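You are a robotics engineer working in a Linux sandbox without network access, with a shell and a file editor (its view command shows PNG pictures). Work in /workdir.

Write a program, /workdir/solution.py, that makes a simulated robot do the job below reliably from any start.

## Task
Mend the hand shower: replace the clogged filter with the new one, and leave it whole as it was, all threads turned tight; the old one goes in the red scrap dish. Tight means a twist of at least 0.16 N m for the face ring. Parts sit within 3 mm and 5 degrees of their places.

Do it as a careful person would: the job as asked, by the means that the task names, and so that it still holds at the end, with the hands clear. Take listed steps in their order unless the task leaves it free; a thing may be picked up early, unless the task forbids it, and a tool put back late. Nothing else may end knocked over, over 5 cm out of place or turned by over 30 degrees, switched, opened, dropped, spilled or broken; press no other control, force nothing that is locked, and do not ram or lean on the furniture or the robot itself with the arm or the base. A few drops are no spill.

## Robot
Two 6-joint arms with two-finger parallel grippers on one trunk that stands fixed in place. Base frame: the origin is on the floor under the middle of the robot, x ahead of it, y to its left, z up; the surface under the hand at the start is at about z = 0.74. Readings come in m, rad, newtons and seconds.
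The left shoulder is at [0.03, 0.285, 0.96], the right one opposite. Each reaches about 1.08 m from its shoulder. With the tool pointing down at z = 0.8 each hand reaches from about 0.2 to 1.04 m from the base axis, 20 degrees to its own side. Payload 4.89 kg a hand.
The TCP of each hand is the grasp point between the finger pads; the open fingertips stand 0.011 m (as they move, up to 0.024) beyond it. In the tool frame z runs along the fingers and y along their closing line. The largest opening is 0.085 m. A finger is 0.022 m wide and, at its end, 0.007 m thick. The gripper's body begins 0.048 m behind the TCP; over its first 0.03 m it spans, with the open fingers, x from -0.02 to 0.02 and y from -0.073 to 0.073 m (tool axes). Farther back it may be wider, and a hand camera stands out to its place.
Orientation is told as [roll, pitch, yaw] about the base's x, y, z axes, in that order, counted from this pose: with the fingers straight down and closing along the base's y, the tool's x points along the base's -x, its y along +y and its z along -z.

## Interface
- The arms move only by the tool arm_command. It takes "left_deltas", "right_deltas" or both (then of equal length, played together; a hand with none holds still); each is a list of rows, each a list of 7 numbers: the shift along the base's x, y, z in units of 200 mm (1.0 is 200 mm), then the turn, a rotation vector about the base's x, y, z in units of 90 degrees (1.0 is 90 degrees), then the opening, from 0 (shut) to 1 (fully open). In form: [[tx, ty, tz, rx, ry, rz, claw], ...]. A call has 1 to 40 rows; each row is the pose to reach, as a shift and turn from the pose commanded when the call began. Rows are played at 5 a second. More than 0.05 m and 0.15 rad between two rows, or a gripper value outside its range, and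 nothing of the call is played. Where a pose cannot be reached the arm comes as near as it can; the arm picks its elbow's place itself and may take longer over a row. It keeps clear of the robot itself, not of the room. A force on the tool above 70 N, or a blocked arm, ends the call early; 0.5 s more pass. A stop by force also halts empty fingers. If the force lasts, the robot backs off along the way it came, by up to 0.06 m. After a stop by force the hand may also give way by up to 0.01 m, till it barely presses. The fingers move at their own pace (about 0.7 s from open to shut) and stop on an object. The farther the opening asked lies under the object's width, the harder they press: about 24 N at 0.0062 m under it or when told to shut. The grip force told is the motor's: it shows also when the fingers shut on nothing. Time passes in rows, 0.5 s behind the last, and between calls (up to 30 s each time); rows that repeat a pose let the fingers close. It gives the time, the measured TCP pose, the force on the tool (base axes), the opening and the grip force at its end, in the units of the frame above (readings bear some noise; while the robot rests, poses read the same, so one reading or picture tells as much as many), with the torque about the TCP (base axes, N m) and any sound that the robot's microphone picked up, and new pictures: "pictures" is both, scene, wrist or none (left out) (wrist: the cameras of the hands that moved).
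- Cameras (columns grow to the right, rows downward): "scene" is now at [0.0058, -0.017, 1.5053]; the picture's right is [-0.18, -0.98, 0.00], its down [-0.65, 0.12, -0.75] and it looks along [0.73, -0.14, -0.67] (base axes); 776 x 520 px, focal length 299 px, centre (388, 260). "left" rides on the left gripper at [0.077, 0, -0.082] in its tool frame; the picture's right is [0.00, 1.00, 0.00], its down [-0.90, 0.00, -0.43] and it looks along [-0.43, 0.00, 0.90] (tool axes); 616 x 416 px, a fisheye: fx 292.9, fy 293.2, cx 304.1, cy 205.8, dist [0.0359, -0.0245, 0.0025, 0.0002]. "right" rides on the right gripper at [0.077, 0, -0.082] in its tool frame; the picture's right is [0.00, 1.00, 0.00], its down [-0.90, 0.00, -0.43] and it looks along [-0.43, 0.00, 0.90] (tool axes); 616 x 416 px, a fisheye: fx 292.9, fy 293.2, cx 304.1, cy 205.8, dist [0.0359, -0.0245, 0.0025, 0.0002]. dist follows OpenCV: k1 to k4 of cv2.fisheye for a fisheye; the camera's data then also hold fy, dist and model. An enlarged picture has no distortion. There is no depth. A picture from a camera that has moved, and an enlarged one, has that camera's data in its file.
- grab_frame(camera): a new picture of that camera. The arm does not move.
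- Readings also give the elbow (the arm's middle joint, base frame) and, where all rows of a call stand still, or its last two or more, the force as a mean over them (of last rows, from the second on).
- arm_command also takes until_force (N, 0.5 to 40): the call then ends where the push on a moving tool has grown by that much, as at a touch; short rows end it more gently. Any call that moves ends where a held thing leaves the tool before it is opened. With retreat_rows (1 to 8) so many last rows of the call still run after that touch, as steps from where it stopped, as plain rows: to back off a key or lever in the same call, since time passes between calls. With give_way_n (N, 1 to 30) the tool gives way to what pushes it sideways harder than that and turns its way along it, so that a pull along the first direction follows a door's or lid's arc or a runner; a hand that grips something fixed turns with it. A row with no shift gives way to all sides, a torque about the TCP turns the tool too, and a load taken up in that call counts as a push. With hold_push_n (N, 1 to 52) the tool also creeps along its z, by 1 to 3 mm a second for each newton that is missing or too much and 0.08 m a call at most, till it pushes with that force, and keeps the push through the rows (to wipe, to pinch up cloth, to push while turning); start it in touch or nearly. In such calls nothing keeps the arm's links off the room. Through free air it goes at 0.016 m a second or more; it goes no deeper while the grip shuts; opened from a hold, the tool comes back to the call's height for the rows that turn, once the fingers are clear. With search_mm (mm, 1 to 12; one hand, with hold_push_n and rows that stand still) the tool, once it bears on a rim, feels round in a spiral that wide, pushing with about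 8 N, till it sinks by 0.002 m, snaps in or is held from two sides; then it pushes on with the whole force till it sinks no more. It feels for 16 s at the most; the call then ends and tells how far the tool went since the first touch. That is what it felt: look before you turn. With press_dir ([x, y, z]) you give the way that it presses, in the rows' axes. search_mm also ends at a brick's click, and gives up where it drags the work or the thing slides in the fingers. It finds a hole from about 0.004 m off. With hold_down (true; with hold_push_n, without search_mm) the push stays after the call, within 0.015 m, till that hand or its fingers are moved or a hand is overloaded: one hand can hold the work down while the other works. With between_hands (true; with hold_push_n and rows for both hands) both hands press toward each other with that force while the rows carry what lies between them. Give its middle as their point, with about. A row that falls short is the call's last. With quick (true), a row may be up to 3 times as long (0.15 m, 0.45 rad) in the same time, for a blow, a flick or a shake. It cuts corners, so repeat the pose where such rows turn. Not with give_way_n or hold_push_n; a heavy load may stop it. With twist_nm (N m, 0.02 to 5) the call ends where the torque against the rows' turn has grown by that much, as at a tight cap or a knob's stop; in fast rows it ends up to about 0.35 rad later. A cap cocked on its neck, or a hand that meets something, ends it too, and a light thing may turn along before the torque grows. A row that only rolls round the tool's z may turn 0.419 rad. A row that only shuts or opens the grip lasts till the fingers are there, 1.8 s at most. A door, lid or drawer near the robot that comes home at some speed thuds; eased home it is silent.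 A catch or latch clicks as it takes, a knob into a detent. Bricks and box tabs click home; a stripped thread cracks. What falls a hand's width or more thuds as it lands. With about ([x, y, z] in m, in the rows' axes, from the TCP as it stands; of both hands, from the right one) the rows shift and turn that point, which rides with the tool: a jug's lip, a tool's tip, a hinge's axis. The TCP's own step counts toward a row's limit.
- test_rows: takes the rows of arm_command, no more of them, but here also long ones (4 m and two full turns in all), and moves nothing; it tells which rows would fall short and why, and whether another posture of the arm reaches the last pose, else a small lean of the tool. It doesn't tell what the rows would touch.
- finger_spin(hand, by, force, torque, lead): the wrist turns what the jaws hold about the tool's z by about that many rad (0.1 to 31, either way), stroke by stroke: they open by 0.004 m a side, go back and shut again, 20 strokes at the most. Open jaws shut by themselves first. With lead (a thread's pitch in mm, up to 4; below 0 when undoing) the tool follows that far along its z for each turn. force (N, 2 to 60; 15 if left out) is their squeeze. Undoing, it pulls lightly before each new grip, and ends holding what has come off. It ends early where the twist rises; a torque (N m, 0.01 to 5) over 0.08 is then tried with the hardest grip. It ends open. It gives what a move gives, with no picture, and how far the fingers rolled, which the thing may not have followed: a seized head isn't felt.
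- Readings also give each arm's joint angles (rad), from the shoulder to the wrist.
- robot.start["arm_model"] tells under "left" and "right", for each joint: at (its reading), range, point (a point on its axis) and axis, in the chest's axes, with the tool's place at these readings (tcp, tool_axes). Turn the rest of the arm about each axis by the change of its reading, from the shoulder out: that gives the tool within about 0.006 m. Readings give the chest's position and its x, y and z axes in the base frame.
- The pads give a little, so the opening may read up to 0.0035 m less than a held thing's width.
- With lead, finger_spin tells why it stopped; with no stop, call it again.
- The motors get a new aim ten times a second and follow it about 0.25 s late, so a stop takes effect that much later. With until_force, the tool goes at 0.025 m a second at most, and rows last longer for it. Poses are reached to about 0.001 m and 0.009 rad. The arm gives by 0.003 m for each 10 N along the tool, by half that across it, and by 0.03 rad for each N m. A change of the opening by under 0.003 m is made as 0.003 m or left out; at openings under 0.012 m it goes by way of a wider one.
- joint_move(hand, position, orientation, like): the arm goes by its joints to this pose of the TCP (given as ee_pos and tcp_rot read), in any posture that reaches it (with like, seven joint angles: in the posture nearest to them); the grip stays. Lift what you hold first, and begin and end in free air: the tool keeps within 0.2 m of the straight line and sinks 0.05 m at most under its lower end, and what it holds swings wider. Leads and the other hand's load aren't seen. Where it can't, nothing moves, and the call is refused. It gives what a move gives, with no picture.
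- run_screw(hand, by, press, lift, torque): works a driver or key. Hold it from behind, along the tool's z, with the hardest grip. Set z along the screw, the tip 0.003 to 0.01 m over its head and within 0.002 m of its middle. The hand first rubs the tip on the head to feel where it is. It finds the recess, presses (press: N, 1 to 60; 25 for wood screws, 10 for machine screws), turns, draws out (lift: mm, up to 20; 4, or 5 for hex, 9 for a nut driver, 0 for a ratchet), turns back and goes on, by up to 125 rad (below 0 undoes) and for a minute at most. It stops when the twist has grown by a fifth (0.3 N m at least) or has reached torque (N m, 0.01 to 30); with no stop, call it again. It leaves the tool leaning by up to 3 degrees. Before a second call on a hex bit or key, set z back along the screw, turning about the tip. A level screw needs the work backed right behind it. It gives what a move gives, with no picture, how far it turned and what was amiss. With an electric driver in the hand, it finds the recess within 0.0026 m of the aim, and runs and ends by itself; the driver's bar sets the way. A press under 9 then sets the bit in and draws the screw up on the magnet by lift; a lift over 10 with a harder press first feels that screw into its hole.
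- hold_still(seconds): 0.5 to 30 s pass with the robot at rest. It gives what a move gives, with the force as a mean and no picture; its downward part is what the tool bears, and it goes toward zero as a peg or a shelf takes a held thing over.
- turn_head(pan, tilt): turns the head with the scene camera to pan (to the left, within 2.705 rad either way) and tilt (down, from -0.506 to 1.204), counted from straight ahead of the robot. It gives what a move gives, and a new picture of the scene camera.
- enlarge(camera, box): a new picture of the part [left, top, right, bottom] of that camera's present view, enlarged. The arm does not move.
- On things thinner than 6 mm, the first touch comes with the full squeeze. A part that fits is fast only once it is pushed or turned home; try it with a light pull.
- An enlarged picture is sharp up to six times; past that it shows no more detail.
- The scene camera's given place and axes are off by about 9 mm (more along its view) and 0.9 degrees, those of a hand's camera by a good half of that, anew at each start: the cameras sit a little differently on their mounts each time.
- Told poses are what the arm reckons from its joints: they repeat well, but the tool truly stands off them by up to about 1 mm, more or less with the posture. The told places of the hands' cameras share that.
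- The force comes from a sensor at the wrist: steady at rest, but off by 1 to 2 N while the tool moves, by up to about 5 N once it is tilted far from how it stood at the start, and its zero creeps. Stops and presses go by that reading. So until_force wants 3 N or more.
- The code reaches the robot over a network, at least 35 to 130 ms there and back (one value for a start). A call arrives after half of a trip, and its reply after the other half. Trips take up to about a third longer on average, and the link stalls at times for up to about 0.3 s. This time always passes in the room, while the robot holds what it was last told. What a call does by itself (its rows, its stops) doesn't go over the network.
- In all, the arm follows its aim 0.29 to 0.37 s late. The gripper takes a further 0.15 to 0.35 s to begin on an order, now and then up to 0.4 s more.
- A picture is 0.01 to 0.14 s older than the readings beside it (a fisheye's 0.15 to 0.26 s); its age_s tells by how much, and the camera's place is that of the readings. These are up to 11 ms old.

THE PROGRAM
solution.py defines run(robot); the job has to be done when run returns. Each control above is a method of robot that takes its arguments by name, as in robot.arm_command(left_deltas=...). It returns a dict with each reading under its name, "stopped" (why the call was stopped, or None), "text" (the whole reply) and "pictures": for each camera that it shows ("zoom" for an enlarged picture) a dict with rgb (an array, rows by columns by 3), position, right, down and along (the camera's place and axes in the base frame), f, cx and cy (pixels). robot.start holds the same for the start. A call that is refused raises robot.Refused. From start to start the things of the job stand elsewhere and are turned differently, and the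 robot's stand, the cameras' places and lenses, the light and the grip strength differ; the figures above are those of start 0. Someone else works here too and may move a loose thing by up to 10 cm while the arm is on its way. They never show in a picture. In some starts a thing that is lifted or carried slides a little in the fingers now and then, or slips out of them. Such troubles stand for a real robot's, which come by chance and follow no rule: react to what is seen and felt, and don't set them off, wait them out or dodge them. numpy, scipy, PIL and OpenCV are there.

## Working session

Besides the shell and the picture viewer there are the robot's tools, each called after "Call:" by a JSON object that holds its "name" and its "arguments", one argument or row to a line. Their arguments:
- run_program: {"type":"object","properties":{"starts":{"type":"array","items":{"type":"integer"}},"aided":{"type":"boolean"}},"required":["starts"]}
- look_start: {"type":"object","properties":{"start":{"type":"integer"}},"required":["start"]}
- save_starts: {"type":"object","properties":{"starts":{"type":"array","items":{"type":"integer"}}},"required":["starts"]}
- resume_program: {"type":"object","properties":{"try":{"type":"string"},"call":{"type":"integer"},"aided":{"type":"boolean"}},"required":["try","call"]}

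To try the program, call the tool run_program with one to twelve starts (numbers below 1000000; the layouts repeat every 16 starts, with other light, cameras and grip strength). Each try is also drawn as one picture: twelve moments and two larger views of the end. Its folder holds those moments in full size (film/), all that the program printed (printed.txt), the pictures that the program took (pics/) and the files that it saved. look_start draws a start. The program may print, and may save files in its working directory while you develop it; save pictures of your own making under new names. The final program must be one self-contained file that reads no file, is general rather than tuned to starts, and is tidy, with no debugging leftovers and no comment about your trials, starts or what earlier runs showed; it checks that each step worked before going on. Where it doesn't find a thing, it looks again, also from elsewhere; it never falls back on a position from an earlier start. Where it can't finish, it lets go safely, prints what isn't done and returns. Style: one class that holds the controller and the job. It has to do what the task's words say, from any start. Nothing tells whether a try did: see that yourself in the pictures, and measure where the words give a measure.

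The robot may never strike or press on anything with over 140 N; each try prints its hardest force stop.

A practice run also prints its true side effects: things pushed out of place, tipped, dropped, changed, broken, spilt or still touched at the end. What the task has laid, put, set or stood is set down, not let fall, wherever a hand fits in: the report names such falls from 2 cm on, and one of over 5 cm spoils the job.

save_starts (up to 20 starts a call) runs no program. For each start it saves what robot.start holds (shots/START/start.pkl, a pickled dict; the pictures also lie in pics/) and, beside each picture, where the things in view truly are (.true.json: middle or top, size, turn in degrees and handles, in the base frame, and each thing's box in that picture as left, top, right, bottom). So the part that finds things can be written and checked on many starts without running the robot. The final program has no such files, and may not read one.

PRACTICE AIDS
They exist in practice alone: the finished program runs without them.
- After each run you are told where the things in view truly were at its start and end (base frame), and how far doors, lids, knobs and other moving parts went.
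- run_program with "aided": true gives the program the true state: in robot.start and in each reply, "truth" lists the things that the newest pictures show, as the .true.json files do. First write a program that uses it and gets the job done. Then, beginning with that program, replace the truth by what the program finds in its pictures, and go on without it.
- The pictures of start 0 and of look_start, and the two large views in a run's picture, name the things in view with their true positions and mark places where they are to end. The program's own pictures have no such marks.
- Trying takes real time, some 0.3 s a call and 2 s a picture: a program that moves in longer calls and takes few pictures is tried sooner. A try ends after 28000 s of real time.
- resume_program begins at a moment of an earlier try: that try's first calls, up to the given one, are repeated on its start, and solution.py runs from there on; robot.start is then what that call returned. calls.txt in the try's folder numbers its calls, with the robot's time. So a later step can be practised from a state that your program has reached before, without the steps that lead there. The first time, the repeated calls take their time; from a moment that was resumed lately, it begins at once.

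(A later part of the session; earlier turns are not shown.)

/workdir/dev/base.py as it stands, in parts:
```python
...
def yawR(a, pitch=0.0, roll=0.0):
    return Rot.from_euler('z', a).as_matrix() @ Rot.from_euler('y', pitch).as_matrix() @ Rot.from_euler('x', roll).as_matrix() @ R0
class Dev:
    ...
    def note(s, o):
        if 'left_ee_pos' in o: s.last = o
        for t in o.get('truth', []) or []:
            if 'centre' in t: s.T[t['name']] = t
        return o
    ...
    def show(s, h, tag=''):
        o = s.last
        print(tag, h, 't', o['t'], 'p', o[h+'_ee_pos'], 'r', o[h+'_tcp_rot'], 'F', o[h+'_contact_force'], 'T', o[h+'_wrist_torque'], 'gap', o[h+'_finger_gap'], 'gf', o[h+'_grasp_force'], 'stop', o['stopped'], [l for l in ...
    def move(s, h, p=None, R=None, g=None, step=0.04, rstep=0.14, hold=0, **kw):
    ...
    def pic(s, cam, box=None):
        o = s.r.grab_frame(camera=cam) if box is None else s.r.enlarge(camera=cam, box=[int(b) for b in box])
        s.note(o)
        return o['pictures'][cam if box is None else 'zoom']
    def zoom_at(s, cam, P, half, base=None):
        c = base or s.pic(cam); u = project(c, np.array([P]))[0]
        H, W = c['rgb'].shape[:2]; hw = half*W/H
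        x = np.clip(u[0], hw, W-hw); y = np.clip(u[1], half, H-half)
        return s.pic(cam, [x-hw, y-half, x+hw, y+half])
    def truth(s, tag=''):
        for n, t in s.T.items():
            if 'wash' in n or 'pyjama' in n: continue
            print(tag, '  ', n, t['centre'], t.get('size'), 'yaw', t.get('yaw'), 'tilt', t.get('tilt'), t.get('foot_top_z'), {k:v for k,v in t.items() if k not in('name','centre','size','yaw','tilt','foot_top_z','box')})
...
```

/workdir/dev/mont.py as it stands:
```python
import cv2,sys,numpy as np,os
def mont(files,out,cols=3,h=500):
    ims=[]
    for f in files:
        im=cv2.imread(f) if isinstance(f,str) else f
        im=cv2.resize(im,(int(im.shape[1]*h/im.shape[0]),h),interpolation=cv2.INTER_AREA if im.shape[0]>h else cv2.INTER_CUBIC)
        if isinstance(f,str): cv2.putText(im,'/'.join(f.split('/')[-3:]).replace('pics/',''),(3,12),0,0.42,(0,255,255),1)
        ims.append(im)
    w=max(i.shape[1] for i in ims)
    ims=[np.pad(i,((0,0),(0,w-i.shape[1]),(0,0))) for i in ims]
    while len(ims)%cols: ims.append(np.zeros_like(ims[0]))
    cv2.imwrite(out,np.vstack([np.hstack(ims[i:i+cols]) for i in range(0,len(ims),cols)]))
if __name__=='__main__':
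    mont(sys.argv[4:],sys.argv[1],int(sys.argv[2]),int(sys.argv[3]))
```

View /workdir/pics/a.png

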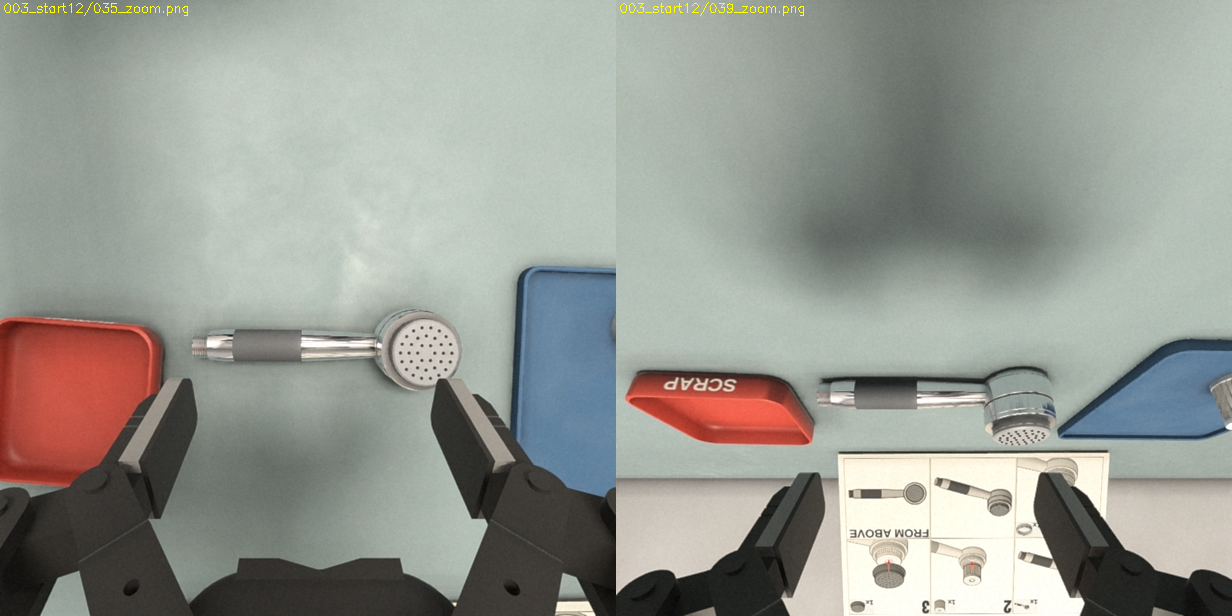

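```bash
cd /workdir; cat > dev/e3.py <<'E'
def hang(a, tilt):
    # tool x = -h (camera on the head's side), fingers lean toward the head
    return yawR(a, tilt)
def run(robot):
    d = Dev(robot)
    H = np.array(d.T['face ring']['centre'])
    a = np.radians(d.T['hand shower']['yaw']); h = np.array([np.cos(a), np.sin(a), 0])
    d.move('left', [0.55, 0.3, 1.0])
    G = H + 0.097*h; G[2] = 0.7655
    d.move('right', G+[0,0,0.12], yawR(a), g=0.6)
    d.move('right', G)
    d.note(robot.hold_still(seconds=0.5)); d.show('right', 'before')
    d.move('right', g=0.0, hold=2); d.show('right', 'grip')
    d.move('right', G+[0,0,0.015], step=0.005, hold=3); d.show('right', 'lift')
    d.pic('scene'); d.truth()
    W = np.array([0.63, 0.0, 0.0]); aw = -np.pi/2; hw = np.array([0,-1.0,0])
    G2 = W + 0.097*hw; G2[2] = G[2]
    d.move('right', G2+[0,0,0.015], yawR(aw), step=0.02, hold=3); d.show('right', 'carried')
    d.pic('scene'); d.truth()
    d.move('right', G2, step=0.005, hold=3); d.show('right', 'down')
    d.move('right', g=0.6)
    d.move('right', G2+[0,0,0.02])
    G3 = W + 0.125*hw; G3[2] = 0.767
    d.move('right', G3+[0,0,0.02], yawR(aw, 0.8))
    d.move('right', G3); d.show('right', 'tilted')
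    d.move('right', g=0.0, hold=2); d.show('right', 'grip')
    d.pic('right'); d.pic('scene'); d.truth()
    H = np.array(d.T['face ring']['centre'])
    d.move('left', [H[0], H[1], 0.9], yawR(0)); d.show('left')
    d.move('left', [H[0], H[1], 0.787]); d.show('left')
    d.pic('left'); d.pic('right'); d.zoom_at('scene', H, 70)
    for y in (-0.5, -1.0, -1.5, -2.0, -2.5):
        rows = [[0,0,0,0,0,y*k/8/(np.pi/2),1.0] for k in range(1,9)]
        print(y, robot.test_rows(left_deltas=rows)['text'][:400])
    for y in (0.5, 1.0, 1.5, 2.0):
        rows = [[0,0,0,0,0,y*k/8/(np.pi/2),1.0] for k in range(1,9)]
        print(y, robot.test_rows(left_deltas=rows)['text'][:400])
E
cat dev/base.py dev/e3.py > solution.py
```

```text
(no output)
```

Call:
{"name": "run_program", "arguments": {
  "starts": [12],
  "aided": true
}}

```text
start 12: the program ran to its end; ended at 30 s after 32 calls; force stops 0; side effects: sh body is still touched; picture: runs/004_start12/film.png
truly, at the start (base frame, m): hand shower middle [0.808, -0.159, 0.758], turned -89.0 degrees; new filter middle [0.789, 0.104, 0.765], turned 31.0 degrees; spray plate middle [0.807, -0.087, 0.784], turned -89.0 degrees; face ring middle [0.807, -0.087, 0.775], turned -89.0 degrees; red scrap dish top [0.856, -0.358, 0.744], turned -94.0 degrees; red scrap dish middle [0.856, -0.358, 0.752], turned -94.0 degrees; spares tray middle [0.841, 0.105, 0.745], turned -91.0 degrees
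truly, at the end (base frame, m): hand shower middle [0.63, -0.072, 0.758], turned -90.0 degrees; new filter middle [0.789, 0.104, 0.765], turned 31.0 degrees; spray plate middle [0.63, 0.0, 0.784], turned -90.0 degrees; face ring middle [0.63, 0.0, 0.775], turned -90.0 degrees; spares tray middle [0.841, 0.105, 0.745], turned -91.0 degrees; red scrap dish middle [0.856, -0.358, 0.752], turned -94.0 degrees
yaw -90.0 tilt 0 [0.755, 0.791] {}
    new filter [0.789, 0.104, 0.765] [0.04, 0.04, 0.04] yaw 31.0 tilt 0 [0.745, 0.785] {}
    spray plate [0.63, 0.0, 0.799] [0.052, 0.051, 0.017] yaw -90.0 tilt 0 [0.791, 0.808] {}
    face ring [0.63, 0.0, 0.789] [0.059, 0.059, 0.017] yaw -90.0 tilt 0 [0.781, 0.798] {}
    red scrap dish [0.856, -0.358, 0.752] [0.13, 0.13, 0.025] yaw -94.0 tilt 0 [0.74, 0.765] {}
    spares tray [0.841, 0.105, 0.745] [0.2, 0.2, 0.011] yaw -91.0 tilt 0 [0.74, 0.751] {}
    shower leaflet [1.123, -0.085, 0.873] [0.42, 0.193, 0.265] yaw -89.0 tilt 0 [0.74, 1.005] {}
down right t 16.4 p [0.6299, -0.0974, 0.7655] r [-0.005, 0.0, -1.571] F [0.0, -0.5, -1.2] T [-0.03, 0.01, 0.02] gap 0.0243 gf 42.0 stop None ["right joints allow a turn about the tool's z of: [1.047, -4.887]"]
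tilted right t 21.4 p [0.6298, -0.125, 0.7665] r [0.0, 0.799, -1.571] F [2.4, -0.5, -1.9] T [0.25, 0.28, 0.26] gap 0.0513 gf 0.1 stop None ["right joints allow a turn about the tool's z of: [1.396, -4.538]"]
grip right t 23.3 p [0.6297, -0.125, 0.7665] r [0.0, 0.799, -1.572] F [2.4, -0.5, -2.0] T [0.26, 0.3, 0.28] gap 0.0243 gf 41.1 stop None ["right joints allow a turn about the tool's z of: [1.396, -4.538]"]
    hand shower [0.63, -0.072, 0.758] [0.204, 0.058, 0.036] yaw -90.0 tilt 0 [0.74, 0.776] {}
    new filter [0.789, 0.104, 0.765] [0.04, 0.04, 0.04] yaw 31.0 tilt 0 [0.745, 0.785] {}
    spray plate [0.63, 0.0, 0.784] [0.052, 0.051, 0.017] yaw -90.0 tilt 0 [0.776, 0.793] {}
    face ring [0.63, 0.0, 0.775] [0.059, 0.059, 0.017] yaw -90.0 tilt 0 [0.766, 0.783] {}
    red scrap dish [0.856, -0.358, 0.752] [0.13, 0.13, 0.025] yaw -94.0 tilt 0 [0.74, 0.765] {}
    spares tray [0.841, 0.105, 0.745] [0.2, 0.2, 0.011] yaw -91.0 tilt 0 [0.74, 0.751] {}
    shower leaflet [1.123, -0.085, 0.873] [0.42, 0.193, 0.265] yaw -89.0 tilt 0 [0.74, 1.005] {}
 left t 26.8 p [0.6301, 0.0005, 0.9] r [0.0, 0.002, -0.002] F [0.0, -0.4, 0.1] T [0.05, -0.01, -0.01] gap 0.0852 gf 0.1 stop None ["left joints allow a turn about the tool's z of: [3.491, -2.618]"]
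 left t 28.9 p [0.6302, -0.0004, 0.7876] r [0.0, 0.002, -0.002] F [0.3, -0.1, 0.4] T [0.01, 0.03, 0.01] gap 0.0852 gf 0.1 stop None ["left joints allow a turn about the tool's z of: [3.491, -2.618]"]
-0.5 every row is in reach
-1.0 every row is in reach
-1.5 every row is in reach
-2.0 every row is in reach
-2.5 every row is in reach
0.5 every row is in reach
1.0 every row is in reach
1.5 every row is in reach
2.0 every row is in reach
```

```bash
cd /workdir; R=runs/004_start12; grep -E "^(before|grip|lift|carried)" $R/printed.txt | cut -c1-190; ls $R/pics | grep png | tr '\n' ' '; ls $R/film; python dev/mont.py pics/a.png 2 500 $(ls $R/pics/*.png | tail -3) $(ls $R/film/* | tail -1)
```

```text
before right t 6.9 p [0.8083, -0.1837, 0.7651] r [0.003, 0.0, -1.553] F [0.8, -0.7, 0.9] T [0.13, 0.13, -0.02] gap 0.0513 gf 0.1 stop None []
grip right t 8.7 p [0.8083, -0.1837, 0.7652] r [0.003, 0.0, -1.553] F [1.0, 0.0, 1.2] T [-0.04, 0.18, 0.0] gap 0.0243 gf 41.7 stop None ["right joints allow a turn about the tool's z of: [1.
lift right t 10.8 p [0.8081, -0.1841, 0.7796] r [-0.004, 0.002, -1.553] F [0.6, -0.3, -2.2] T [-0.06, 0.1, -0.01] gap 0.0243 gf 41.9 stop None ["right joints allow a turn about the tool's z 
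carried right t 14.2 p [0.6299, -0.0974, 0.7801] r [-0.005, 0.0, -1.571] F [0.7, -0.6, -1.1] T [-0.02, 0.12, 0.02] gap 0.0243 gf 41.4 stop None ["right joints allow a turn about the tool's z
grip right t 23.3 p [0.6297, -0.125, 0.7665] r [0.0, 0.799, -1.572] F [2.4, -0.5, -2.0] T [0.26, 0.3, 0.28] gap 0.0243 gf 41.1 stop None ["right joints allow a turn about the tool's z of: [1
000_left.png 000_right.png 000_scene.png 009_scene.png 011_scene.png 019_right.png 020_scene.png 024_left.png 025_right.png 026_scene.png 027_zoom.png 00_0s.png
01_6s.png
02_11s.png
03_11s.png
04_11s.png
05_14s.png
06_21s.png
07_23s.png
08_29s.png
09_29s.png
10_29s.png
11_30s.png
```

View /workdir/pics/a.png

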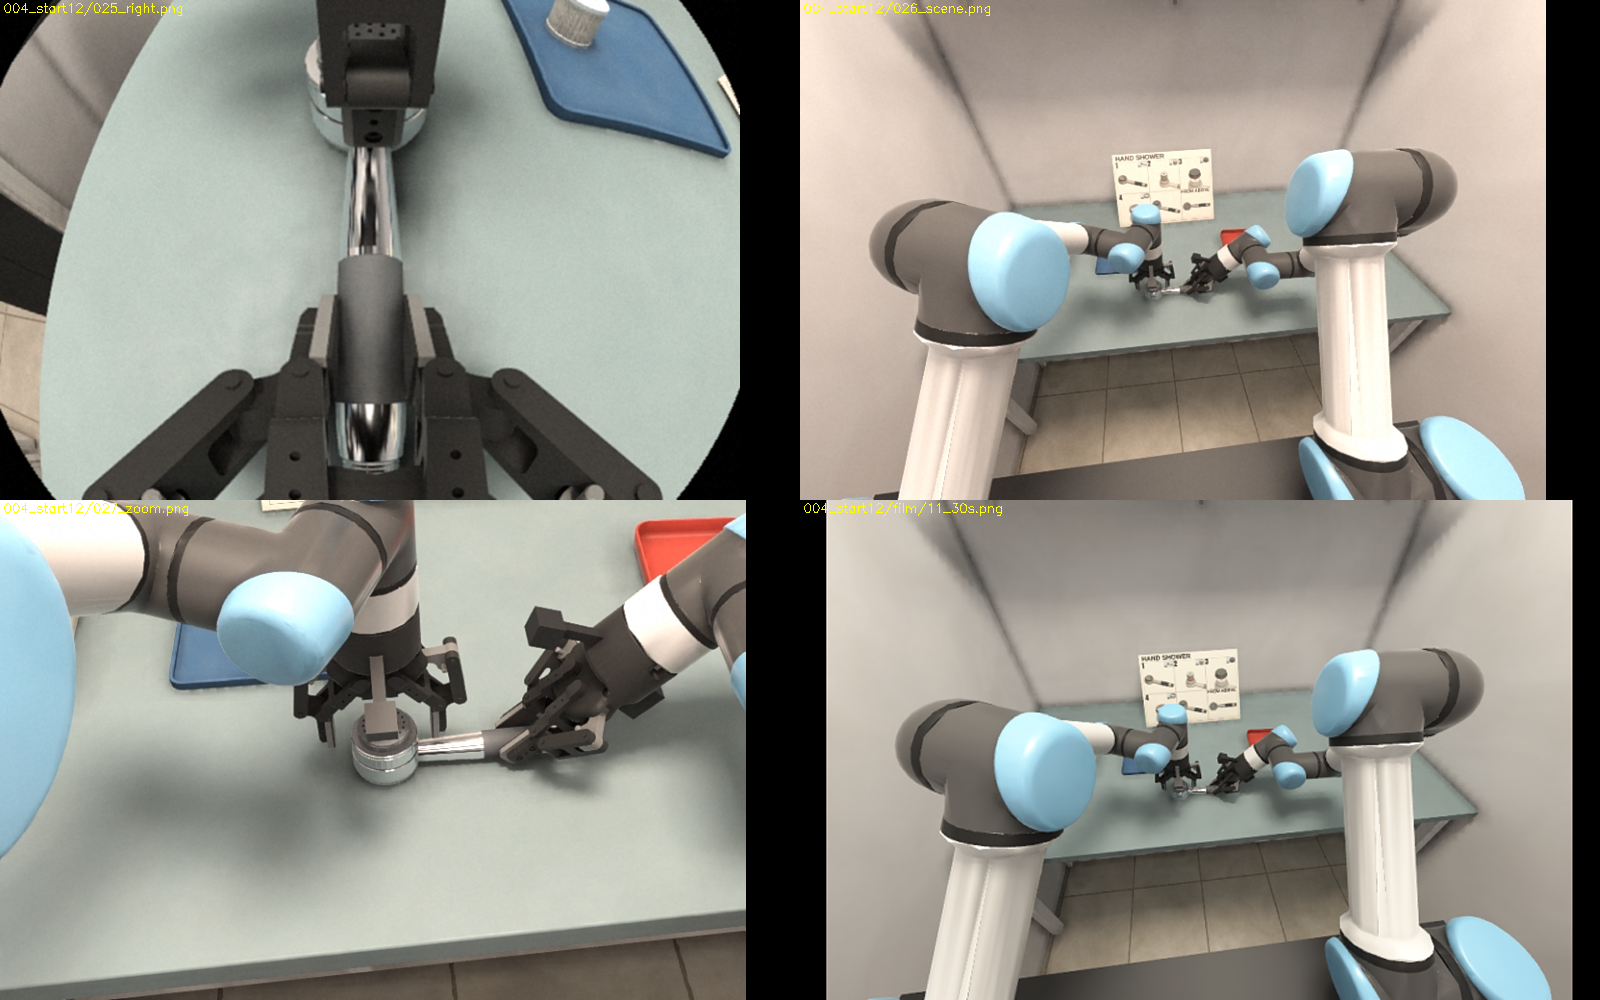

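```bash
cd /workdir; tail -16 runs/004_start12/calls.txt | tr '\n' ';'; cat >> dev/base.py <<'E'
def brief(d, h, tag):
    o = d.last
    ex = [l[:150] for l in o['text'].split('\n') if not l.startswith(('left_','right_','chest','head','t:','left joints','right joints'))]
    print(tag, np.round(np.array(o[h+'_ee_pos'])*1000,1), 'yaw %.2f'%o[h+'_tcp_rot'][2], 'F', o[h+'_contact_force'], 'T', o[h+'_wrist_torque'], 'gap', o[h+'_finger_gap'], o[h+'_grasp_force'], *ex)
def tz(d, names=('face ring','spray plate','hand shower','clogged filter','new filter')):
    d.T = {}
    d.pic('left'); d.pic('right')
    print('   ', [(n, d.T[n]['centre'], d.T[n]['yaw'], d.T[n]['tilt']) for n in names if n in d.T])
E
cat > dev/e4.py <<'E'
def run(robot):
    d = Dev(robot); d.g['right']=0
    P = np.array([0.63, 0.0, 0.787])
    y = -3.0
    d.move('left', P, yawR(-1.5), g=0.85); d.move('left', P, yawR(y))
    d.move('left', hold=2); brief(d,'left','open')
    d.move('left', g=0, hold=2); brief(d,'left','grip')
    for dy in [0.02]*4+[0.05]*4+[0.3]*3+[0.6]*3:
        y += dy
        d.move('left', None, yawR(y), hold=2); brief(d,'left','turn')
    tz(d)
    d.move('left', g=0.85, hold=2); brief(d,'left','open')
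    tz(d)
E
cat dev/base.py dev/e4.py > solution.py
```

```text
17 23.5 s grab_frame;18 26.8 s arm_command;19 28.9 s arm_command;20 29.0 s grab_frame;21 29.1 s grab_frame;22 29.1 s grab_frame;23 29.2 s enlarge;24 29.3 s test_rows;25 29.4 s test_rows;26 29.5 s test_rows;27 29.6 s test_rows;28 29.7 s test_rows;29 29.7 s test_rows;30 29.8 s test_rows;31 29.9 s test_rows;32 29.9 s test_rows;
```

Call:
{"name": "resume_program", "arguments": {
  "try": "004_start12",
  "call": 19,
  "aided": true
}}

```text
start 12: the program ran to its end; ended at 61 s after 23 calls; force stops 0; side effects: sh body is still touched; picture: runs/005_start12/film.png
truly, at the start (base frame, m): hand shower middle [0.808, -0.159, 0.758], turned -89.0 degrees; new filter middle [0.789, 0.104, 0.765], turned 31.0 degrees; spray plate middle [0.807, -0.087, 0.784], turned -89.0 degrees; face ring middle [0.807, -0.087, 0.775], turned -89.0 degrees; red scrap dish top [0.856, -0.358, 0.744], turned -94.0 degrees; red scrap dish middle [0.856, -0.358, 0.752], turned -94.0 degrees; spares tray middle [0.841, 0.105, 0.745], turned -91.0 degrees
truly, at the end (base frame, m): hand shower middle [0.63, -0.072, 0.758], turned -90.0 degrees; new filter middle [0.789, 0.104, 0.765], turned 31.0 degrees; spray plate middle [0.63, 0.0, 0.784], turned -90.0 degrees; face ring middle [0.63, 0.0, 0.776], turned 80.0 degrees; spares tray middle [0.841, 0.105, 0.745], turned -91.0 degrees; red scrap dish middle [0.856, -0.358, 0.752], turned -94.0 degrees
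open [630.2  -0.2 787.2] yaw -3.00 F [0.2, 0.1, 0.3] T [-0.01, 0.01, 0.0] gap 0.0723 0.1
grip [630.3  -0.4 787.5] yaw -3.00 F [-0.5, -2.5, 2.1] T [-0.03, 0.0, 0.02] gap 0.0579 41.4
turn [630.2  -0.6 787.5] yaw -2.99 F [-0.4, -1.0, 2.3] T [0.03, 0.01, -0.28] gap 0.0579 41.1
turn [630.   -0.5 787.5] yaw -2.97 F [-0.4, -3.4, 2.8] T [0.07, 0.03, -0.28] gap 0.0579 41.0
turn [630.   -0.4 787.5] yaw -2.95 F [0.1, -3.5, 2.4] T [0.06, 0.06, -0.28] gap 0.0579 40.6
turn [629.9  -0.5 787.5] yaw -2.93 F [-0.1, -1.0, 3.1] T [0.04, 0.08, -0.28] gap 0.0579 41.1
turn [629.7  -0.2 787.4] yaw -2.88 F [-0.3, -3.7, 2.7] T [0.09, -0.01, -0.31] gap 0.0579 40.8
turn [629.7  -0.2 787.4] yaw -2.83 F [-0.2, -0.9, 2.7] T [0.07, 0.03, -0.24] gap 0.0579 40.7
turn [629.6  -0.2 787.4] yaw -2.77 F [0.1, -1.0, 3.1] T [0.05, 0.04, -0.22] gap 0.0579 40.8
turn [629.6  -0.1 787.4] yaw -2.73 F [-0.2, -3.7, 2.6] T [0.07, 0.02, -0.21] gap 0.0579 40.5
turn [630.2  -0.3 787.5] yaw -2.42 F [-1.4, -0.6, 2.6] T [-0.01, 0.03, -0.05] gap 0.0579 40.1
turn [630.   -0.  787.7] yaw -2.12 F [-0.9, -0.7, 3.2] T [0.04, 0.0, -0.03] gap 0.0579 40.4
turn [629.8  -0.  787.8] yaw -1.82 F [-0.8, -1.1, 2.4] T [0.1, -0.02, -0.05] gap 0.0579 40.5
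turn [629.9  -0.2 788. ] yaw -1.22 F [-2.2, -0.3, 3.2] T [0.03, 0.0, -0.03] gap 0.0579 40.4
turn [629.5  -0.3 788.2] yaw -0.62 F [-0.2, -1.0, 3.2] T [0.06, 0.09, -0.05] gap 0.0579 41.0
turn [629.5  -0.6 788.5] yaw -0.02 F [-0.7, -3.2, 4.8] T [0.05, 0.07, -0.05] gap 0.0579 40.5
    [('face ring', [0.631, 0.0, 0.776], 80.0, 0), ('spray plate', [0.631, 0.0, 0.784], -90.0, 0), ('hand shower', [0.63, -0.072, 0.758], -90.0, 0), ('new filter', [0.789, 0.104, 0.765], 31.0, 0)]
open [629.3  -0.9 788.8] yaw -0.02 F [0.1, -0.1, 0.0] T [0.02, -0.01, 0.0] gap 0.0732 0.0
    [('face ring', [0.63, 0.0, 0.776], 80.0, 0), ('spray plate', [0.63, 0.0, 0.784], -90.0, 0), ('hand shower', [0.63, -0.072, 0.758], -90.0, 0), ('new filter', [0.789, 0.104, 0.765], 31.0, 0)]
```

```bash
cd /workdir; tail -5 runs/005_start12/calls.txt | tr '\n' ';'; cat > dev/e5.py <<'E'
def run(robot):
    d = Dev(robot); d.g['right']=0; d.g['left']=0.85
    z = 0.788
    for s in range(5):
        y = -3.0
        d.move('left', [0.63,0,z], yawR(-1.5), g=0.85); d.move('left', None, yawR(y))
        d.move('left', g=0, hold=2); brief(d,'left','grip')
        for k in range(3):
            y += np.pi/3; z += 0.002/6
            d.move('left', [0.63,0,z], yawR(y), hold=2); brief(d,'left','turn')
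        d.move('left', [0.63,0,z+0.002], hold=2); brief(d,'left','pull')
        tz(d, ('face ring',))
        d.move('left', [0.63,0,z], hold=1)
        d.move('left', g=0.85, hold=2)
        tz(d, ('face ring',))
E
cat dev/base.py dev/e5.py > solution.py
```

```text
38 59.0 s grab_frame;39 59.1 s grab_frame;40 61.2 s arm_command;41 61.3 s grab_frame;42 61.4 s grab_frame;
```

Call:
{"name": "resume_program", "arguments": {
  "try": "005_start12",
  "call": 40,
  "aided": true
}}

```text
start 12: the program ran to its end; ended at 167 s after 65 calls; force stops 0; side effects: sh body is still touched; picture: runs/006_start12/film.png
truly, at the start (base frame, m): hand shower middle [0.808, -0.159, 0.758], turned -89.0 degrees; new filter middle [0.789, 0.104, 0.765], turned 31.0 degrees; spray plate middle [0.807, -0.087, 0.784], turned -89.0 degrees; face ring middle [0.807, -0.087, 0.775], turned -89.0 degrees; red scrap dish top [0.856, -0.358, 0.744], turned -94.0 degrees; red scrap dish middle [0.856, -0.358, 0.752], turned -94.0 degrees; spares tray middle [0.841, 0.105, 0.745], turned -91.0 degrees
truly, at the end (base frame, m): hand shower middle [0.63, -0.072, 0.758], turned -90.0 degrees; new filter middle [0.789, 0.104, 0.765], turned 31.0 degrees; spray plate middle [0.63, 0.0, 0.784], turned -90.0 degrees; face ring middle [0.63, 0.0, 0.782], turned -97.0 degrees; spares tray middle [0.841, 0.105, 0.745], turned -91.0 degrees; red scrap dish middle [0.856, -0.358, 0.752], turned -94.0 degrees
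, 3.1] T [0.05, -0.03, -0.06] gap 0.0588 41.5
pull [629.4  -0.2 788.6] yaw 0.14 F [-2.6, -5.0, -0.9] T [0.09, 0.02, -0.02] gap 0.0588 41.4
    [('face ring', [0.632, 0.001, 0.777], -100.0, 0)]
    [('face ring', [0.63, 0.0, 0.777], -100.0, 0)]
grip [630.8   0.2 788.3] yaw -3.00 F [-0.1, -3.5, 1.7] T [0.07, 0.05, 0.01] gap 0.0585 41.6
turn [630.2   0.6 788.6] yaw -1.95 F [-0.5, -0.9, 2.4] T [0.1, 0.05, -0.05] gap 0.0585 41.6
turn [630.3   0.3 789. ] yaw -0.90 F [-3.0, -2.9, 2.9] T [0.06, 0.07, -0.05] gap 0.0585 42.0
turn [630.   -0.4 789.6] yaw 0.15 F [-2.7, -5.1, 2.5] T [0.06, 0.05, -0.05] gap 0.0585 41.6
pull [630.   -0.4 789.6] yaw 0.15 F [-2.1, -3.3, -1.7] T [0.02, 0.03, -0.03] gap 0.0585 41.3
    [('face ring', [0.632, 0.001, 0.778], 81.0, 0)]
    [('face ring', [0.63, 0.0, 0.778], 81.0, 0)]
grip [631.1   0.2 789.1] yaw -3.00 F [-0.2, -3.7, 1.9] T [0.12, 0.02, 0.02] gap 0.0585 41.9
turn [630.2   0.7 789.7] yaw -1.95 F [-0.8, -0.6, 2.2] T [0.06, 0.03, -0.04] gap 0.0585 40.9
turn [630.2   0.4 790.2] yaw -0.90 F [-3.3, -2.7, 3.1] T [0.08, 0.05, -0.06] gap 0.0585 41.2
turn [630.   -0.5 790.6] yaw 0.14 F [-3.4, -5.3, 3.0] T [0.11, 0.0, -0.07] gap 0.0585 41.6
pull [630.   -0.5 790.6] yaw 0.14 F [-2.6, -3.7, -1.2] T [0.1, 0.0, -0.05] gap 0.0585 42.0
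    [('face ring', [0.632, 0.001, 0.78], -99.0, 0)]
    [('face ring', [0.63, 0.0, 0.78], -99.0, 0)]
grip [631.1  -0.2 790. ] yaw -3.00 F [-0.2, -2.7, 2.1] T [-0.02, -0.01, 0.0] gap 0.0585 41.5
turn [630.7   0.8 790.6] yaw -1.94 F [-0.5, -0.7, 2.6] T [0.08, 0.07, -0.05] gap 0.0585 41.6
turn [630.6   0.5 791. ] yaw -0.90 F [-3.9, -2.0, 3.1] T [0.07, -0.03, -0.05] gap 0.0585 41.0
turn [630.2  -0.2 791.1] yaw 0.14 F [-3.2, -5.2, 2.7] T [0.09, 0.04, -0.04] gap 0.0585 41.5
pull [630.2  -0.2 791.2] yaw 0.14 F [-2.4, -3.8, -1.3] T [0.09, 0.05, -0.03] gap 0.0585 41.2
    [('face ring', [0.632, 0.001, 0.781], 82.0, 0)]
    [('face ring', [0.63, 0.0, 0.781], 82.0, 0)]
grip [631.    0.2 791.3] yaw -3.00 F [0.1, -3.1, 1.9] T [0.03, 0.02, 0.01] gap 0.0585 41.7
turn [630.5   0.6 791.7] yaw -1.95 F [-0.6, -0.6, 2.8] T [0.07, 0.07, -0.07] gap 0.0585 40.8
turn [630.4   0.4 791.6] yaw -0.90 F [-0.8, -3.3, 2.3] T [0.08, 0.06, -0.06] gap 0.0585 41.0
turn [630.2  -0.6 792.5] yaw 0.15 F [-3.7, -2.7, 3.2] T [0.04, 0.02, -0.05] gap 0.0585 41.7
pull [630.3  -0.2 792.5] yaw 0.15 F [-2.4, -2.8, -1.0] T [-0.01, 0.04, -0.04] gap 0.0585 41.6
    [('face ring', [0.632, 0.001, 0.782], -98.0, 0)]
    [('face ring', [0.63, 0.0, 0.782], -97.0, 0)]
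```

```bash
cd /workdir; tail -3 runs/006_start12/calls.txt | tr '\n' ';'; cat > dev/e6.py <<'E'
def run(robot):
    d = Dev(robot); d.g['right']=0; d.g['left']=0.85
    z = 0.7945; X,Y = 0.629,-0.001
    for s in range(4):
        y = -3.0
        d.move('left', [X,Y,z], yawR(-1.5), g=0.85); d.move('left', None, yawR(y))
        d.move('left', g=0, hold=2); brief(d,'left','grip')
        z0 = z; y0=y
        for k in range(6):
            y += np.pi/6; z += 0.0025/12
            d.move('left', [X,Y,z+0.002], yawR(y), hold=2); brief(d,'left','turn')
        if d.last['left_contact_force'][2] > -0.8 and d.last['left_ee_pos'][2] > z+0.001:
            break
        tz(d, ('face ring',))
        d.move('left', [X,Y,z], hold=1)
        d.move('left', g=0.85, hold=2)
    d.move('left', [X,Y,z+0.03], step=0.002, until_force=6);  brief(d,'left','up')
    tz(d)
E
cat dev/base.py dev/e6.py > solution.py
```

```text
103 167.1 s arm_command;104 167.2 s grab_frame;105 167.3 s grab_frame;
```

Call:
{"name": "resume_program", "arguments": {
  "try": "006_start12",
  "call": 103,
  "aided": true
}}

```text
start 12: the program ran to its end; ended at 259 s after 55 calls; force stops 0; side effects: sh body is still touched; picture: runs/007_start12/film.png
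truly, at the start (base frame, m): hand shower middle [0.808, -0.159, 0.758], turned -89.0 degrees; new filter middle [0.789, 0.104, 0.765], turned 31.0 degrees; spray plate middle [0.807, -0.087, 0.784], turned -89.0 degrees; face ring middle [0.807, -0.087, 0.775], turned -89.0 degrees; red scrap dish top [0.856, -0.358, 0.744], turned -94.0 degrees; red scrap dish middle [0.856, -0.358, 0.752], turned -94.0 degrees; spares tray middle [0.841, 0.105, 0.745], turned -91.0 degrees
truly, at the end (base frame, m): hand shower middle [0.63, -0.071, 0.758], turned -90.0 degrees; new filter middle [0.789, 0.104, 0.765], turned 31.0 degrees; spray plate middle [0.631, 0.001, 0.785], turned -74.0 degrees; face ring middle [0.631, 0.001, 0.782], turned -93.0 degrees; red scrap dish top [0.856, -0.358, 0.744], turned -94.0 degrees; spares tray middle [0.841, 0.105, 0.745], turned -91.0 degrees; red scrap dish middle [0.856, -0.358, 0.752], turned -94.0 degrees
[0.2, -3.8, -0.4] T [0.04, 0.06, -0.02] gap 0.0579 41.1
    [('face ring', [0.631, 0.001, 0.784], 84.0, 1)]
grip [630.4   0.3 794.4] yaw -3.00 F [1.5, -1.8, 0.3] T [0.02, 0.04, -0.02] gap 0.0579 41.2
turn [630.4   0.8 796.7] yaw -2.48 F [0.1, -0.2, -0.1] T [0.02, 0.0, -0.01] gap 0.0579 40.9
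turn [630.3   0.5 797.2] yaw -1.96 F [0.2, -0.6, -0.2] T [0.08, 0.01, 0.0] gap 0.0579 40.8
turn [630.2   0.5 797.1] yaw -1.43 F [0.1, -0.3, -0.3] T [0.04, 0.01, 0.0] gap 0.0579 41.7
turn [630.3   0.5 797. ] yaw -0.91 F [-0.2, -0.4, 0.1] T [0.06, -0.02, -0.02] gap 0.0579 41.0
turn [630.4   0.3 797.7] yaw -0.38 F [-0.1, 0.0, 0.0] T [0.0, -0.03, 0.0] gap 0.0579 41.3
turn [630.5   0.2 797.6] yaw 0.14 F [-0.2, -0.2, 0.0] T [0.02, -0.05, -0.02] gap 0.0579 41.1
    [('face ring', [0.631, 0.001, 0.786], -95.0, 0)]
grip [630.8   0.3 795.9] yaw -3.00 F [0.0, -0.8, -0.1] T [0.04, -0.01, -0.01] gap 0.0576 41.5
turn [630.5   0.5 797.5] yaw -2.48 F [0.0, -0.5, -0.4] T [0.05, -0.02, -0.01] gap 0.0576 41.3
turn [630.6   0.4 798.6] yaw -1.95 F [0.2, -0.2, -0.5] T [0.02, 0.04, -0.01] gap 0.0576 41.7
turn [630.5   0.4 798.4] yaw -1.43 F [0.2, 0.0, -0.5] T [-0.01, 0.02, 0.0] gap 0.0576 41.0
turn [630.3   0.5 798.5] yaw -0.91 F [0.1, -0.1, -0.4] T [0.02, 0.01, -0.01] gap 0.0576 41.5
turn [630.3   0.6 799.1] yaw -0.38 F [0.6, -0.3, -0.5] T [0.05, 0.06, -0.03] gap 0.0576 41.6
turn [630.1   0.3 799. ] yaw 0.14 F [-0.2, -0.7, -0.2] T [0.06, 0.03, -0.03] gap 0.0576 41.6
    [('face ring', [0.632, 0.001, 0.785], 86.0, 0)]
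grip [630.3   0.3 797.3] yaw -3.00 F [0.2, -0.3, -0.1] T [0.06, 0.02, 0.0] gap 0.0576 41.4
turn [630.5   0.4 798.8] yaw -2.47 F [0.4, -0.1, -0.5] T [0.02, 0.06, -0.03] gap 0.0576 41.1
turn [630.4   0.4 799.7] yaw -1.96 F [0.5, -0.3, -0.1] T [0.03, 0.06, -0.01] gap 0.0576 40.9
turn [630.3   0.4 799.4] yaw -1.43 F [-0.2, -0.1, -0.6] T [0.02, -0.04, 0.01] gap 0.0576 41.5
turn [630.3   0.3 800.2] yaw -0.90 F [0.1, -0.3, -0.4] T [0.05, 0.03, -0.02] gap 0.0576 41.4
turn [630.3   0.3 800. ] yaw -0.38 F [0.0, -0.7, -0.6] T [0.1, -0.04, -0.01] gap 0.0576 40.7
turn [630.4   0.3 799.9] yaw 0.14 F [0.0, -0.2, -0.1] T [0.03, -0.01, -0.02] gap 0.0576 41.4
    [('face ring', [0.631, 0.001, 0.785], -93.0, 0)]
up [630.4   0.7 827.6] yaw 0.14 F [0.2, 0.1, -0.7] T [-0.02, 0.03, -0.01] gap 0.0729 0.0
    [('face ring', [0.631, 0.001, 0.782], -93.0, 0), ('spray plate', [0.631, 0.001, 0.785], -74.0, 0), ('hand shower', [0.63, -0.071, 0.758], -90.0, 0), ('new filter', [0.789, 0.104, 0.765], 31.0, 0)]
```

```bash
cd /workdir; head -9 runs/007_start12/printed.txt; grep -n "" runs/007_start12/calls.txt | sed -n '104,120p' | tr '\n' ';'; tail -3 runs/007_start12/calls.txt
cat > dev/e7.py <<'E'
def views(d, H, tag):
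    d.pic('right', [204,0,404,135])
    d.move('left', [H[0], H[1], 0.85], yawR(0)); d.zoom_at('left', H, 70)
    d.move('left', [H[0]-0.08, H[1], 0.83], yawR(0,-0.2)); d.move('left', [H[0]-0.08, H[1], 0.79], yawR(0,-0.3)); d.zoom_at('left', H, 70)
    d.move('left', [H[0]-0.08, H[1], 0.85], yawR(0))
    d.move('left', [H[0], H[1], 0.85], yawR(0))
    print(tag); d.truth()
def run(robot):
    d = Dev(robot); d.g['right']=0; d.g['left']=0.85
    X,Y = 0.6305,0.0
    H = [X,Y,0.78]
    def take(z, name, g=0.85):
        d.move('left', [X,Y,0.85], yawR(0), g=g); d.move('left', [X,Y,z], step=0.02, hold=2); brief(d,'left','at')
        d.move('left', g=0, hold=2); brief(d,'left','grip '+name)
        for dz in (0.001,0.003,0.006,0.012,0.02,0.03):
            d.move('left', [X,Y,z+dz], step=0.003, hold=2); brief(d,'left','   up')
        d.move('left', [X,Y,z+0.05], hold=2); brief(d,'left','   up')
        d.pic('left'); d.pic('right', [204,0,404,135])
    def put(x,y,z,g):
        d.move('left', [x,y,d.p['left'][2]]); d.move('left', [x,y,z+0.012])
        d.move('left', [x,y,z-0.02], step=0.002, until_force=3); brief(d,'left','put')
        d.move('left', g=g); d.move('left', [x,y,0.85]); d.zoom_at('left', [x,y,0.75], 70)
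    take(0.7945,'ring'); put(0.62,0.11,0.7945-0.034,0.85)
    views(d,H,'ring off')
    take(0.803,'plate', 0.75); put(0.62,0.21,0.803-0.036,0.75)
    views(d,H,'plate off')
    take(0.80,'filter', 0.7); put(0.62,0.31,0.80-0.006,0.7)
    views(d,H,'filter off')
E
cat dev/base.py dev/e7.py > solution.py
```

```text
grip [630.    0.1 794.2] yaw -3.00 F [-0.1, -3.5, 1.8] T [0.02, -0.02, 0.0] gap 0.0585 42.0
turn [629.6   0.6 795.5] yaw -2.47 F [0.5, -3.7, -0.8] T [-0.01, 0.02, -0.03] gap 0.0585 41.6
turn [629.5   0.3 795.4] yaw -1.96 F [0.5, -1.8, -0.1] T [0.07, 0.03, -0.03] gap 0.0585 41.9
turn [629.7   0.3 795.7] yaw -1.44 F [0.1, -1.8, -0.1] T [0.08, 0.04, -0.01] gap 0.0585 41.9
turn [630.7   1.4 796.4] yaw -0.91 F [0.0, -0.6, -0.3] T [0.06, 0.01, 0.0] gap 0.0585 41.7
turn [630.1   0.4 796.3] yaw -0.38 F [0.3, -1.0, -0.1] T [0.01, 0.05, -0.02] gap 0.0579 40.7
turn [629.8   0.5 796.2] yaw 0.14 F [0.2, -3.8, -0.4] T [0.04, 0.06, -0.02] gap 0.0579 41.1
    [('face ring', [0.631, 0.001, 0.784], 84.0, 1)]
grip [630.4   0.3 794.4] yaw -3.00 F [1.5, -1.8, 0.3] T [0.02, 0.04, -0.02] gap 0.0579 41.2
104:104 170.2 s arm_command;105:105 173.0 s arm_command;106:106 174.9 s arm_command;107:107 176.8 s arm_command;108:108 178.6 s arm_command;109:109 180.5 s arm_command;110:110 182.4 s arm_command;111:111 184.2 s arm_command;112:112 186.1 s arm_command;113:113 186.2 s grab_frame;114:114 186.3 s grab_frame;115:115 187.3 s arm_command;116:116 189.1 s arm_command;117:117 192.2 s arm_command;118:118 195.0 s arm_command;119:119 196.9 s arm_command;120:120 198.8 s arm_command;156 258.7 s arm_command
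157 258.8 s grab_frame
158 258.9 s grab_frame
```

Call:
{"name": "resume_program", "arguments": {
  "try": "007_start12",
  "call": 156,
  "aided": true
}}

```text
start 12: the program ran to its end; ended at 356 s after 87 calls; force stops 0; side effects: sh body is still touched; picture: runs/008_start12/film.png
truly, at the start (base frame, m): hand shower middle [0.808, -0.159, 0.758], turned -89.0 degrees; new filter middle [0.789, 0.104, 0.765], turned 31.0 degrees; spray plate middle [0.807, -0.087, 0.784], turned -89.0 degrees; face ring middle [0.807, -0.087, 0.775], turned -89.0 degrees; red scrap dish top [0.856, -0.358, 0.744], turned -94.0 degrees; red scrap dish middle [0.856, -0.358, 0.752], turned -94.0 degrees; spares tray middle [0.841, 0.105, 0.745], turned -91.0 degrees
truly, at the end (base frame, m): hand shower middle [0.63, -0.072, 0.759], turned -90.0 degrees; new filter middle [0.789, 0.104, 0.765], turned 31.0 degrees; spray plate middle [0.62, 0.211, 0.748], turned -74.0 degrees; face ring middle [0.621, 0.11, 0.749], turned -93.0 degrees; clogged filter middle [0.621, 0.311, 0.76], turned -96.0 degrees; spares tray middle [0.841, 0.105, 0.745], turned -91.0 degrees; red scrap dish middle [0.856, -0.358, 0.752], turned -94.0 degrees
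e force on the tool changed by as much as was asked; the commanded pose now lies on the row's line, as far along as th
plate off
    hand shower [0.63, -0.071, 0.758] [0.204, 0.058, 0.036] yaw -90.0 tilt 0 [0.74, 0.776] {}
    new filter [0.789, 0.104, 0.765] [0.04, 0.04, 0.04] yaw 31.0 tilt 0 [0.745, 0.785] {}
    spray plate [0.62, 0.211, 0.748] [0.052, 0.051, 0.017] yaw -74.0 tilt 0 [0.74, 0.757] {}
    face ring [0.621, 0.11, 0.749] [0.059, 0.059, 0.017] yaw -93.0 tilt 0 [0.74, 0.757] {}
    spares tray [0.841, 0.105, 0.745] [0.2, 0.2, 0.011] yaw -91.0 tilt 0 [0.74, 0.751] {}
    red scrap dish [0.856, -0.358, 0.752] [0.13, 0.13, 0.025] yaw -94.0 tilt 0 [0.74, 0.765] {}
    clogged filter [0.631, 0.0, 0.768] [0.04, 0.04, 0.04] yaw -95.0 tilt 0 [0.748, 0.789] {}
at [629.8   0.3 799.8] yaw 0.00 F [0.3, -0.2, 0.3] T [0.03, 0.01, -0.01] gap 0.06 0.1
grip filter [629.9   0.2 800. ] yaw 0.00 F [0.2, 0.0, 0.1] T [0.1, 0.01, -0.01] gap 0.0396 41.9
   up [629.9   0.1 800.3] yaw 0.00 F [0.5, -0.2, 0.1] T [0.01, 0.03, 0.03] gap 0.0396 41.0
   up [629.9   0.2 801.9] yaw -0.00 F [0.1, -0.2, -4.2] T [0.04, -0.01, 0.0] gap 0.0396 42.0
   up [629.9   0.2 804.7] yaw 0.00 F [0.3, -0.9, -4.5] T [0.07, 0.06, -0.03] gap 0.0396 41.9
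   up [629.7   0.1 812.4] yaw 0.00 F [-0.1, -2.5, -0.8] T [0.07, 0.03, 0.0] gap 0.0396 41.6
   up [629.7   0.4 819.8] yaw 0.00 F [-0.1, -0.5, -0.9] T [0.03, 0.01, 0.0] gap 0.0396 41.8
   up [630.3  -0.  830.1] yaw 0.00 F [0.2, -0.4, -1.1] T [0.07, 0.02, -0.02] gap 0.0396 41.5
   up [630.1   0.2 850.2] yaw 0.00 F [0.0, -0.3, -1.5] T [0.06, -0.01, 0.0] gap 0.0396 41.7
put [620.3 310.3 791.8] yaw 0.00 F [0.6, -0.7, 0.3] T [0.1, 0.05, 0.0] gap 0.0396 41.5 stopped in row 10 (left hand): the force on the tool changed by as much as was asked; the commanded pose now lies on the row's line, as far along as t
filter off
    hand shower [0.63, -0.072, 0.759] [0.204, 0.058, 0.036] yaw -90.0 tilt 1 [0.739, 0.779] {}
    new filter [0.789, 0.104, 0.765] [0.04, 0.04, 0.04] yaw 31.0 tilt 0 [0.745, 0.785] {}
    spray plate [0.62, 0.211, 0.748] [0.052, 0.051, 0.017] yaw -74.0 tilt 0 [0.74, 0.757] {}
    face ring [0.621, 0.11, 0.749] [0.059, 0.059, 0.017] yaw -93.0 tilt 0 [0.74, 0.757] {}
    spares tray [0.841, 0.105, 0.745] [0.2, 0.2, 0.011] yaw -91.0 tilt 0 [0.74, 0.751] {}
    red scrap dish [0.856, -0.358, 0.752] [0.13, 0.13, 0.025] yaw -94.0 tilt 0 [0.74, 0.765] {}
    clogged filter [0.621, 0.311, 0.76] [0.04, 0.04, 0.04] yaw -96.0 tilt 0 [0.74, 0.78] {}
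```

```bash
cd /workdir; R=runs/008_start12; grep -E "^(at|grip|   up|put)" $R/printed.txt | head -20| cut -c1-120; ls $R/pics | grep png | tr '\n' ' '; python dev/mont.py pics/a.png 6 330 $(ls $R/pics/*.png | grep -v 000_ | grep zoom) 
```

```text
at [630.2  -0.1 795. ] yaw 0.00 F [-0.1, -0.6, -0.4] T [0.09, -0.01, 0.0] gap 0.0729 0.1
grip ring [630.2  -0.2 795.3] yaw 0.00 F [0.0, -0.1, -0.1] T [0.02, 0.0, -0.01] gap 0.0588 41.4
   up [630.3  -0.5 796.2] yaw 0.00 F [-0.2, -0.4, -0.2] T [0.08, -0.04, 0.0] gap 0.0588 40.9
   up [630.2  -0.5 798.2] yaw 0.00 F [0.1, -0.8, -0.8] T [0.1, 0.01, -0.02] gap 0.0588 41.8
   up [630.4  -0.5 801.2] yaw 0.00 F [0.2, -0.2, -0.6] T [0.01, 0.03, -0.01] gap 0.0588 41.2
   up [630.3  -0.7 807.5] yaw 0.00 F [-0.3, -0.3, -0.6] T [0.05, -0.05, -0.02] gap 0.0588 41.7
   up [630.4  -0.5 814.4] yaw 0.00 F [0.1, 0.2, -0.7] T [-0.02, 0.02, -0.02] gap 0.0588 41.5
   up [630.5   0.1 825. ] yaw 0.00 F [0.0, -0.2, -0.6] T [0.02, -0.02, -0.02] gap 0.0588 41.4
   up [630.9  -0.  845.1] yaw 0.00 F [-0.3, -0.1, -0.9] T [0.03, -0.06, -0.02] gap 0.0588 41.6
put [620.7 109.9 761.9] yaw 0.00 F [0.2, -0.6, 0.4] T [0.07, 0.02, -0.01] gap 0.0588 41.3 stopped in row 9 (left hand): 
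at [629.7  -0.6 802.9] yaw 0.00 F [0.2, -0.5, 0.2] T [0.08, 0.02, 0.0] gap 0.0636 0.0
grip plate [629.4   0.2 802.9] yaw 0.00 F [0.3, -0.4, -0.2] T [0.06, 0.05, 0.0] gap 0.0465 41.8
   up [629.6   0.1 803.8] yaw 0.00 F [0.6, -0.5, 0.0] T [0.07, 0.08, 0.0] gap 0.0465 42.1
   up [629.3   0.1 806. ] yaw 0.00 F [0.2, -0.6, -0.7] T [0.08, 0.01, 0.0] gap 0.0465 41.5
   up [629.6   0.3 808.8] yaw 0.00 F [0.2, -0.4, -1.3] T [0.06, 0.01, 0.0] gap 0.0465 41.9
   up [629.4   0.1 814.7] yaw 0.00 F [0.3, -0.7, -0.6] T [0.09, 0.04, 0.01] gap 0.0465 40.9
   up [629.7   0.2 823. ] yaw 0.00 F [0.2, -0.6, -1.1] T [0.09, 0.02, -0.01] gap 0.0465 40.9
   up [629.5   0.  832.6] yaw 0.00 F [0.4, -0.5, -0.8] T [0.07, 0.04, -0.01] gap 0.0465 41.3
   up [629.2   0.1 853.1] yaw 0.00 F [0.2, -0.5, -0.9] T [0.06, 0.03, -0.02] gap 0.0465 41.7
put [619.6 210.  767. ] yaw 0.00 F [0.1, -0.4, 0.5] T [0.05, 0.03, 0.0] gap 0.0459 41.7 stopped in row 8 (left hand): th
208_left.png 209_zoom.png 215_left.png 216_zoom.png 217_zoom.png 219_left.png 220_zoom.png 223_left.png 225_zoom.png 239_left.png 240_zoom.png 246_left.png 247_zoom.png 248_zoom.png 250_left.png 251_zoom.png 255_left.png 256_zoom.png 270_left.png 271_zoom.png 277_left.png 278_zoom.png 279_zoom.png 281_left.png 282_zoom.png 285_left.png 286_zoom.png 
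```

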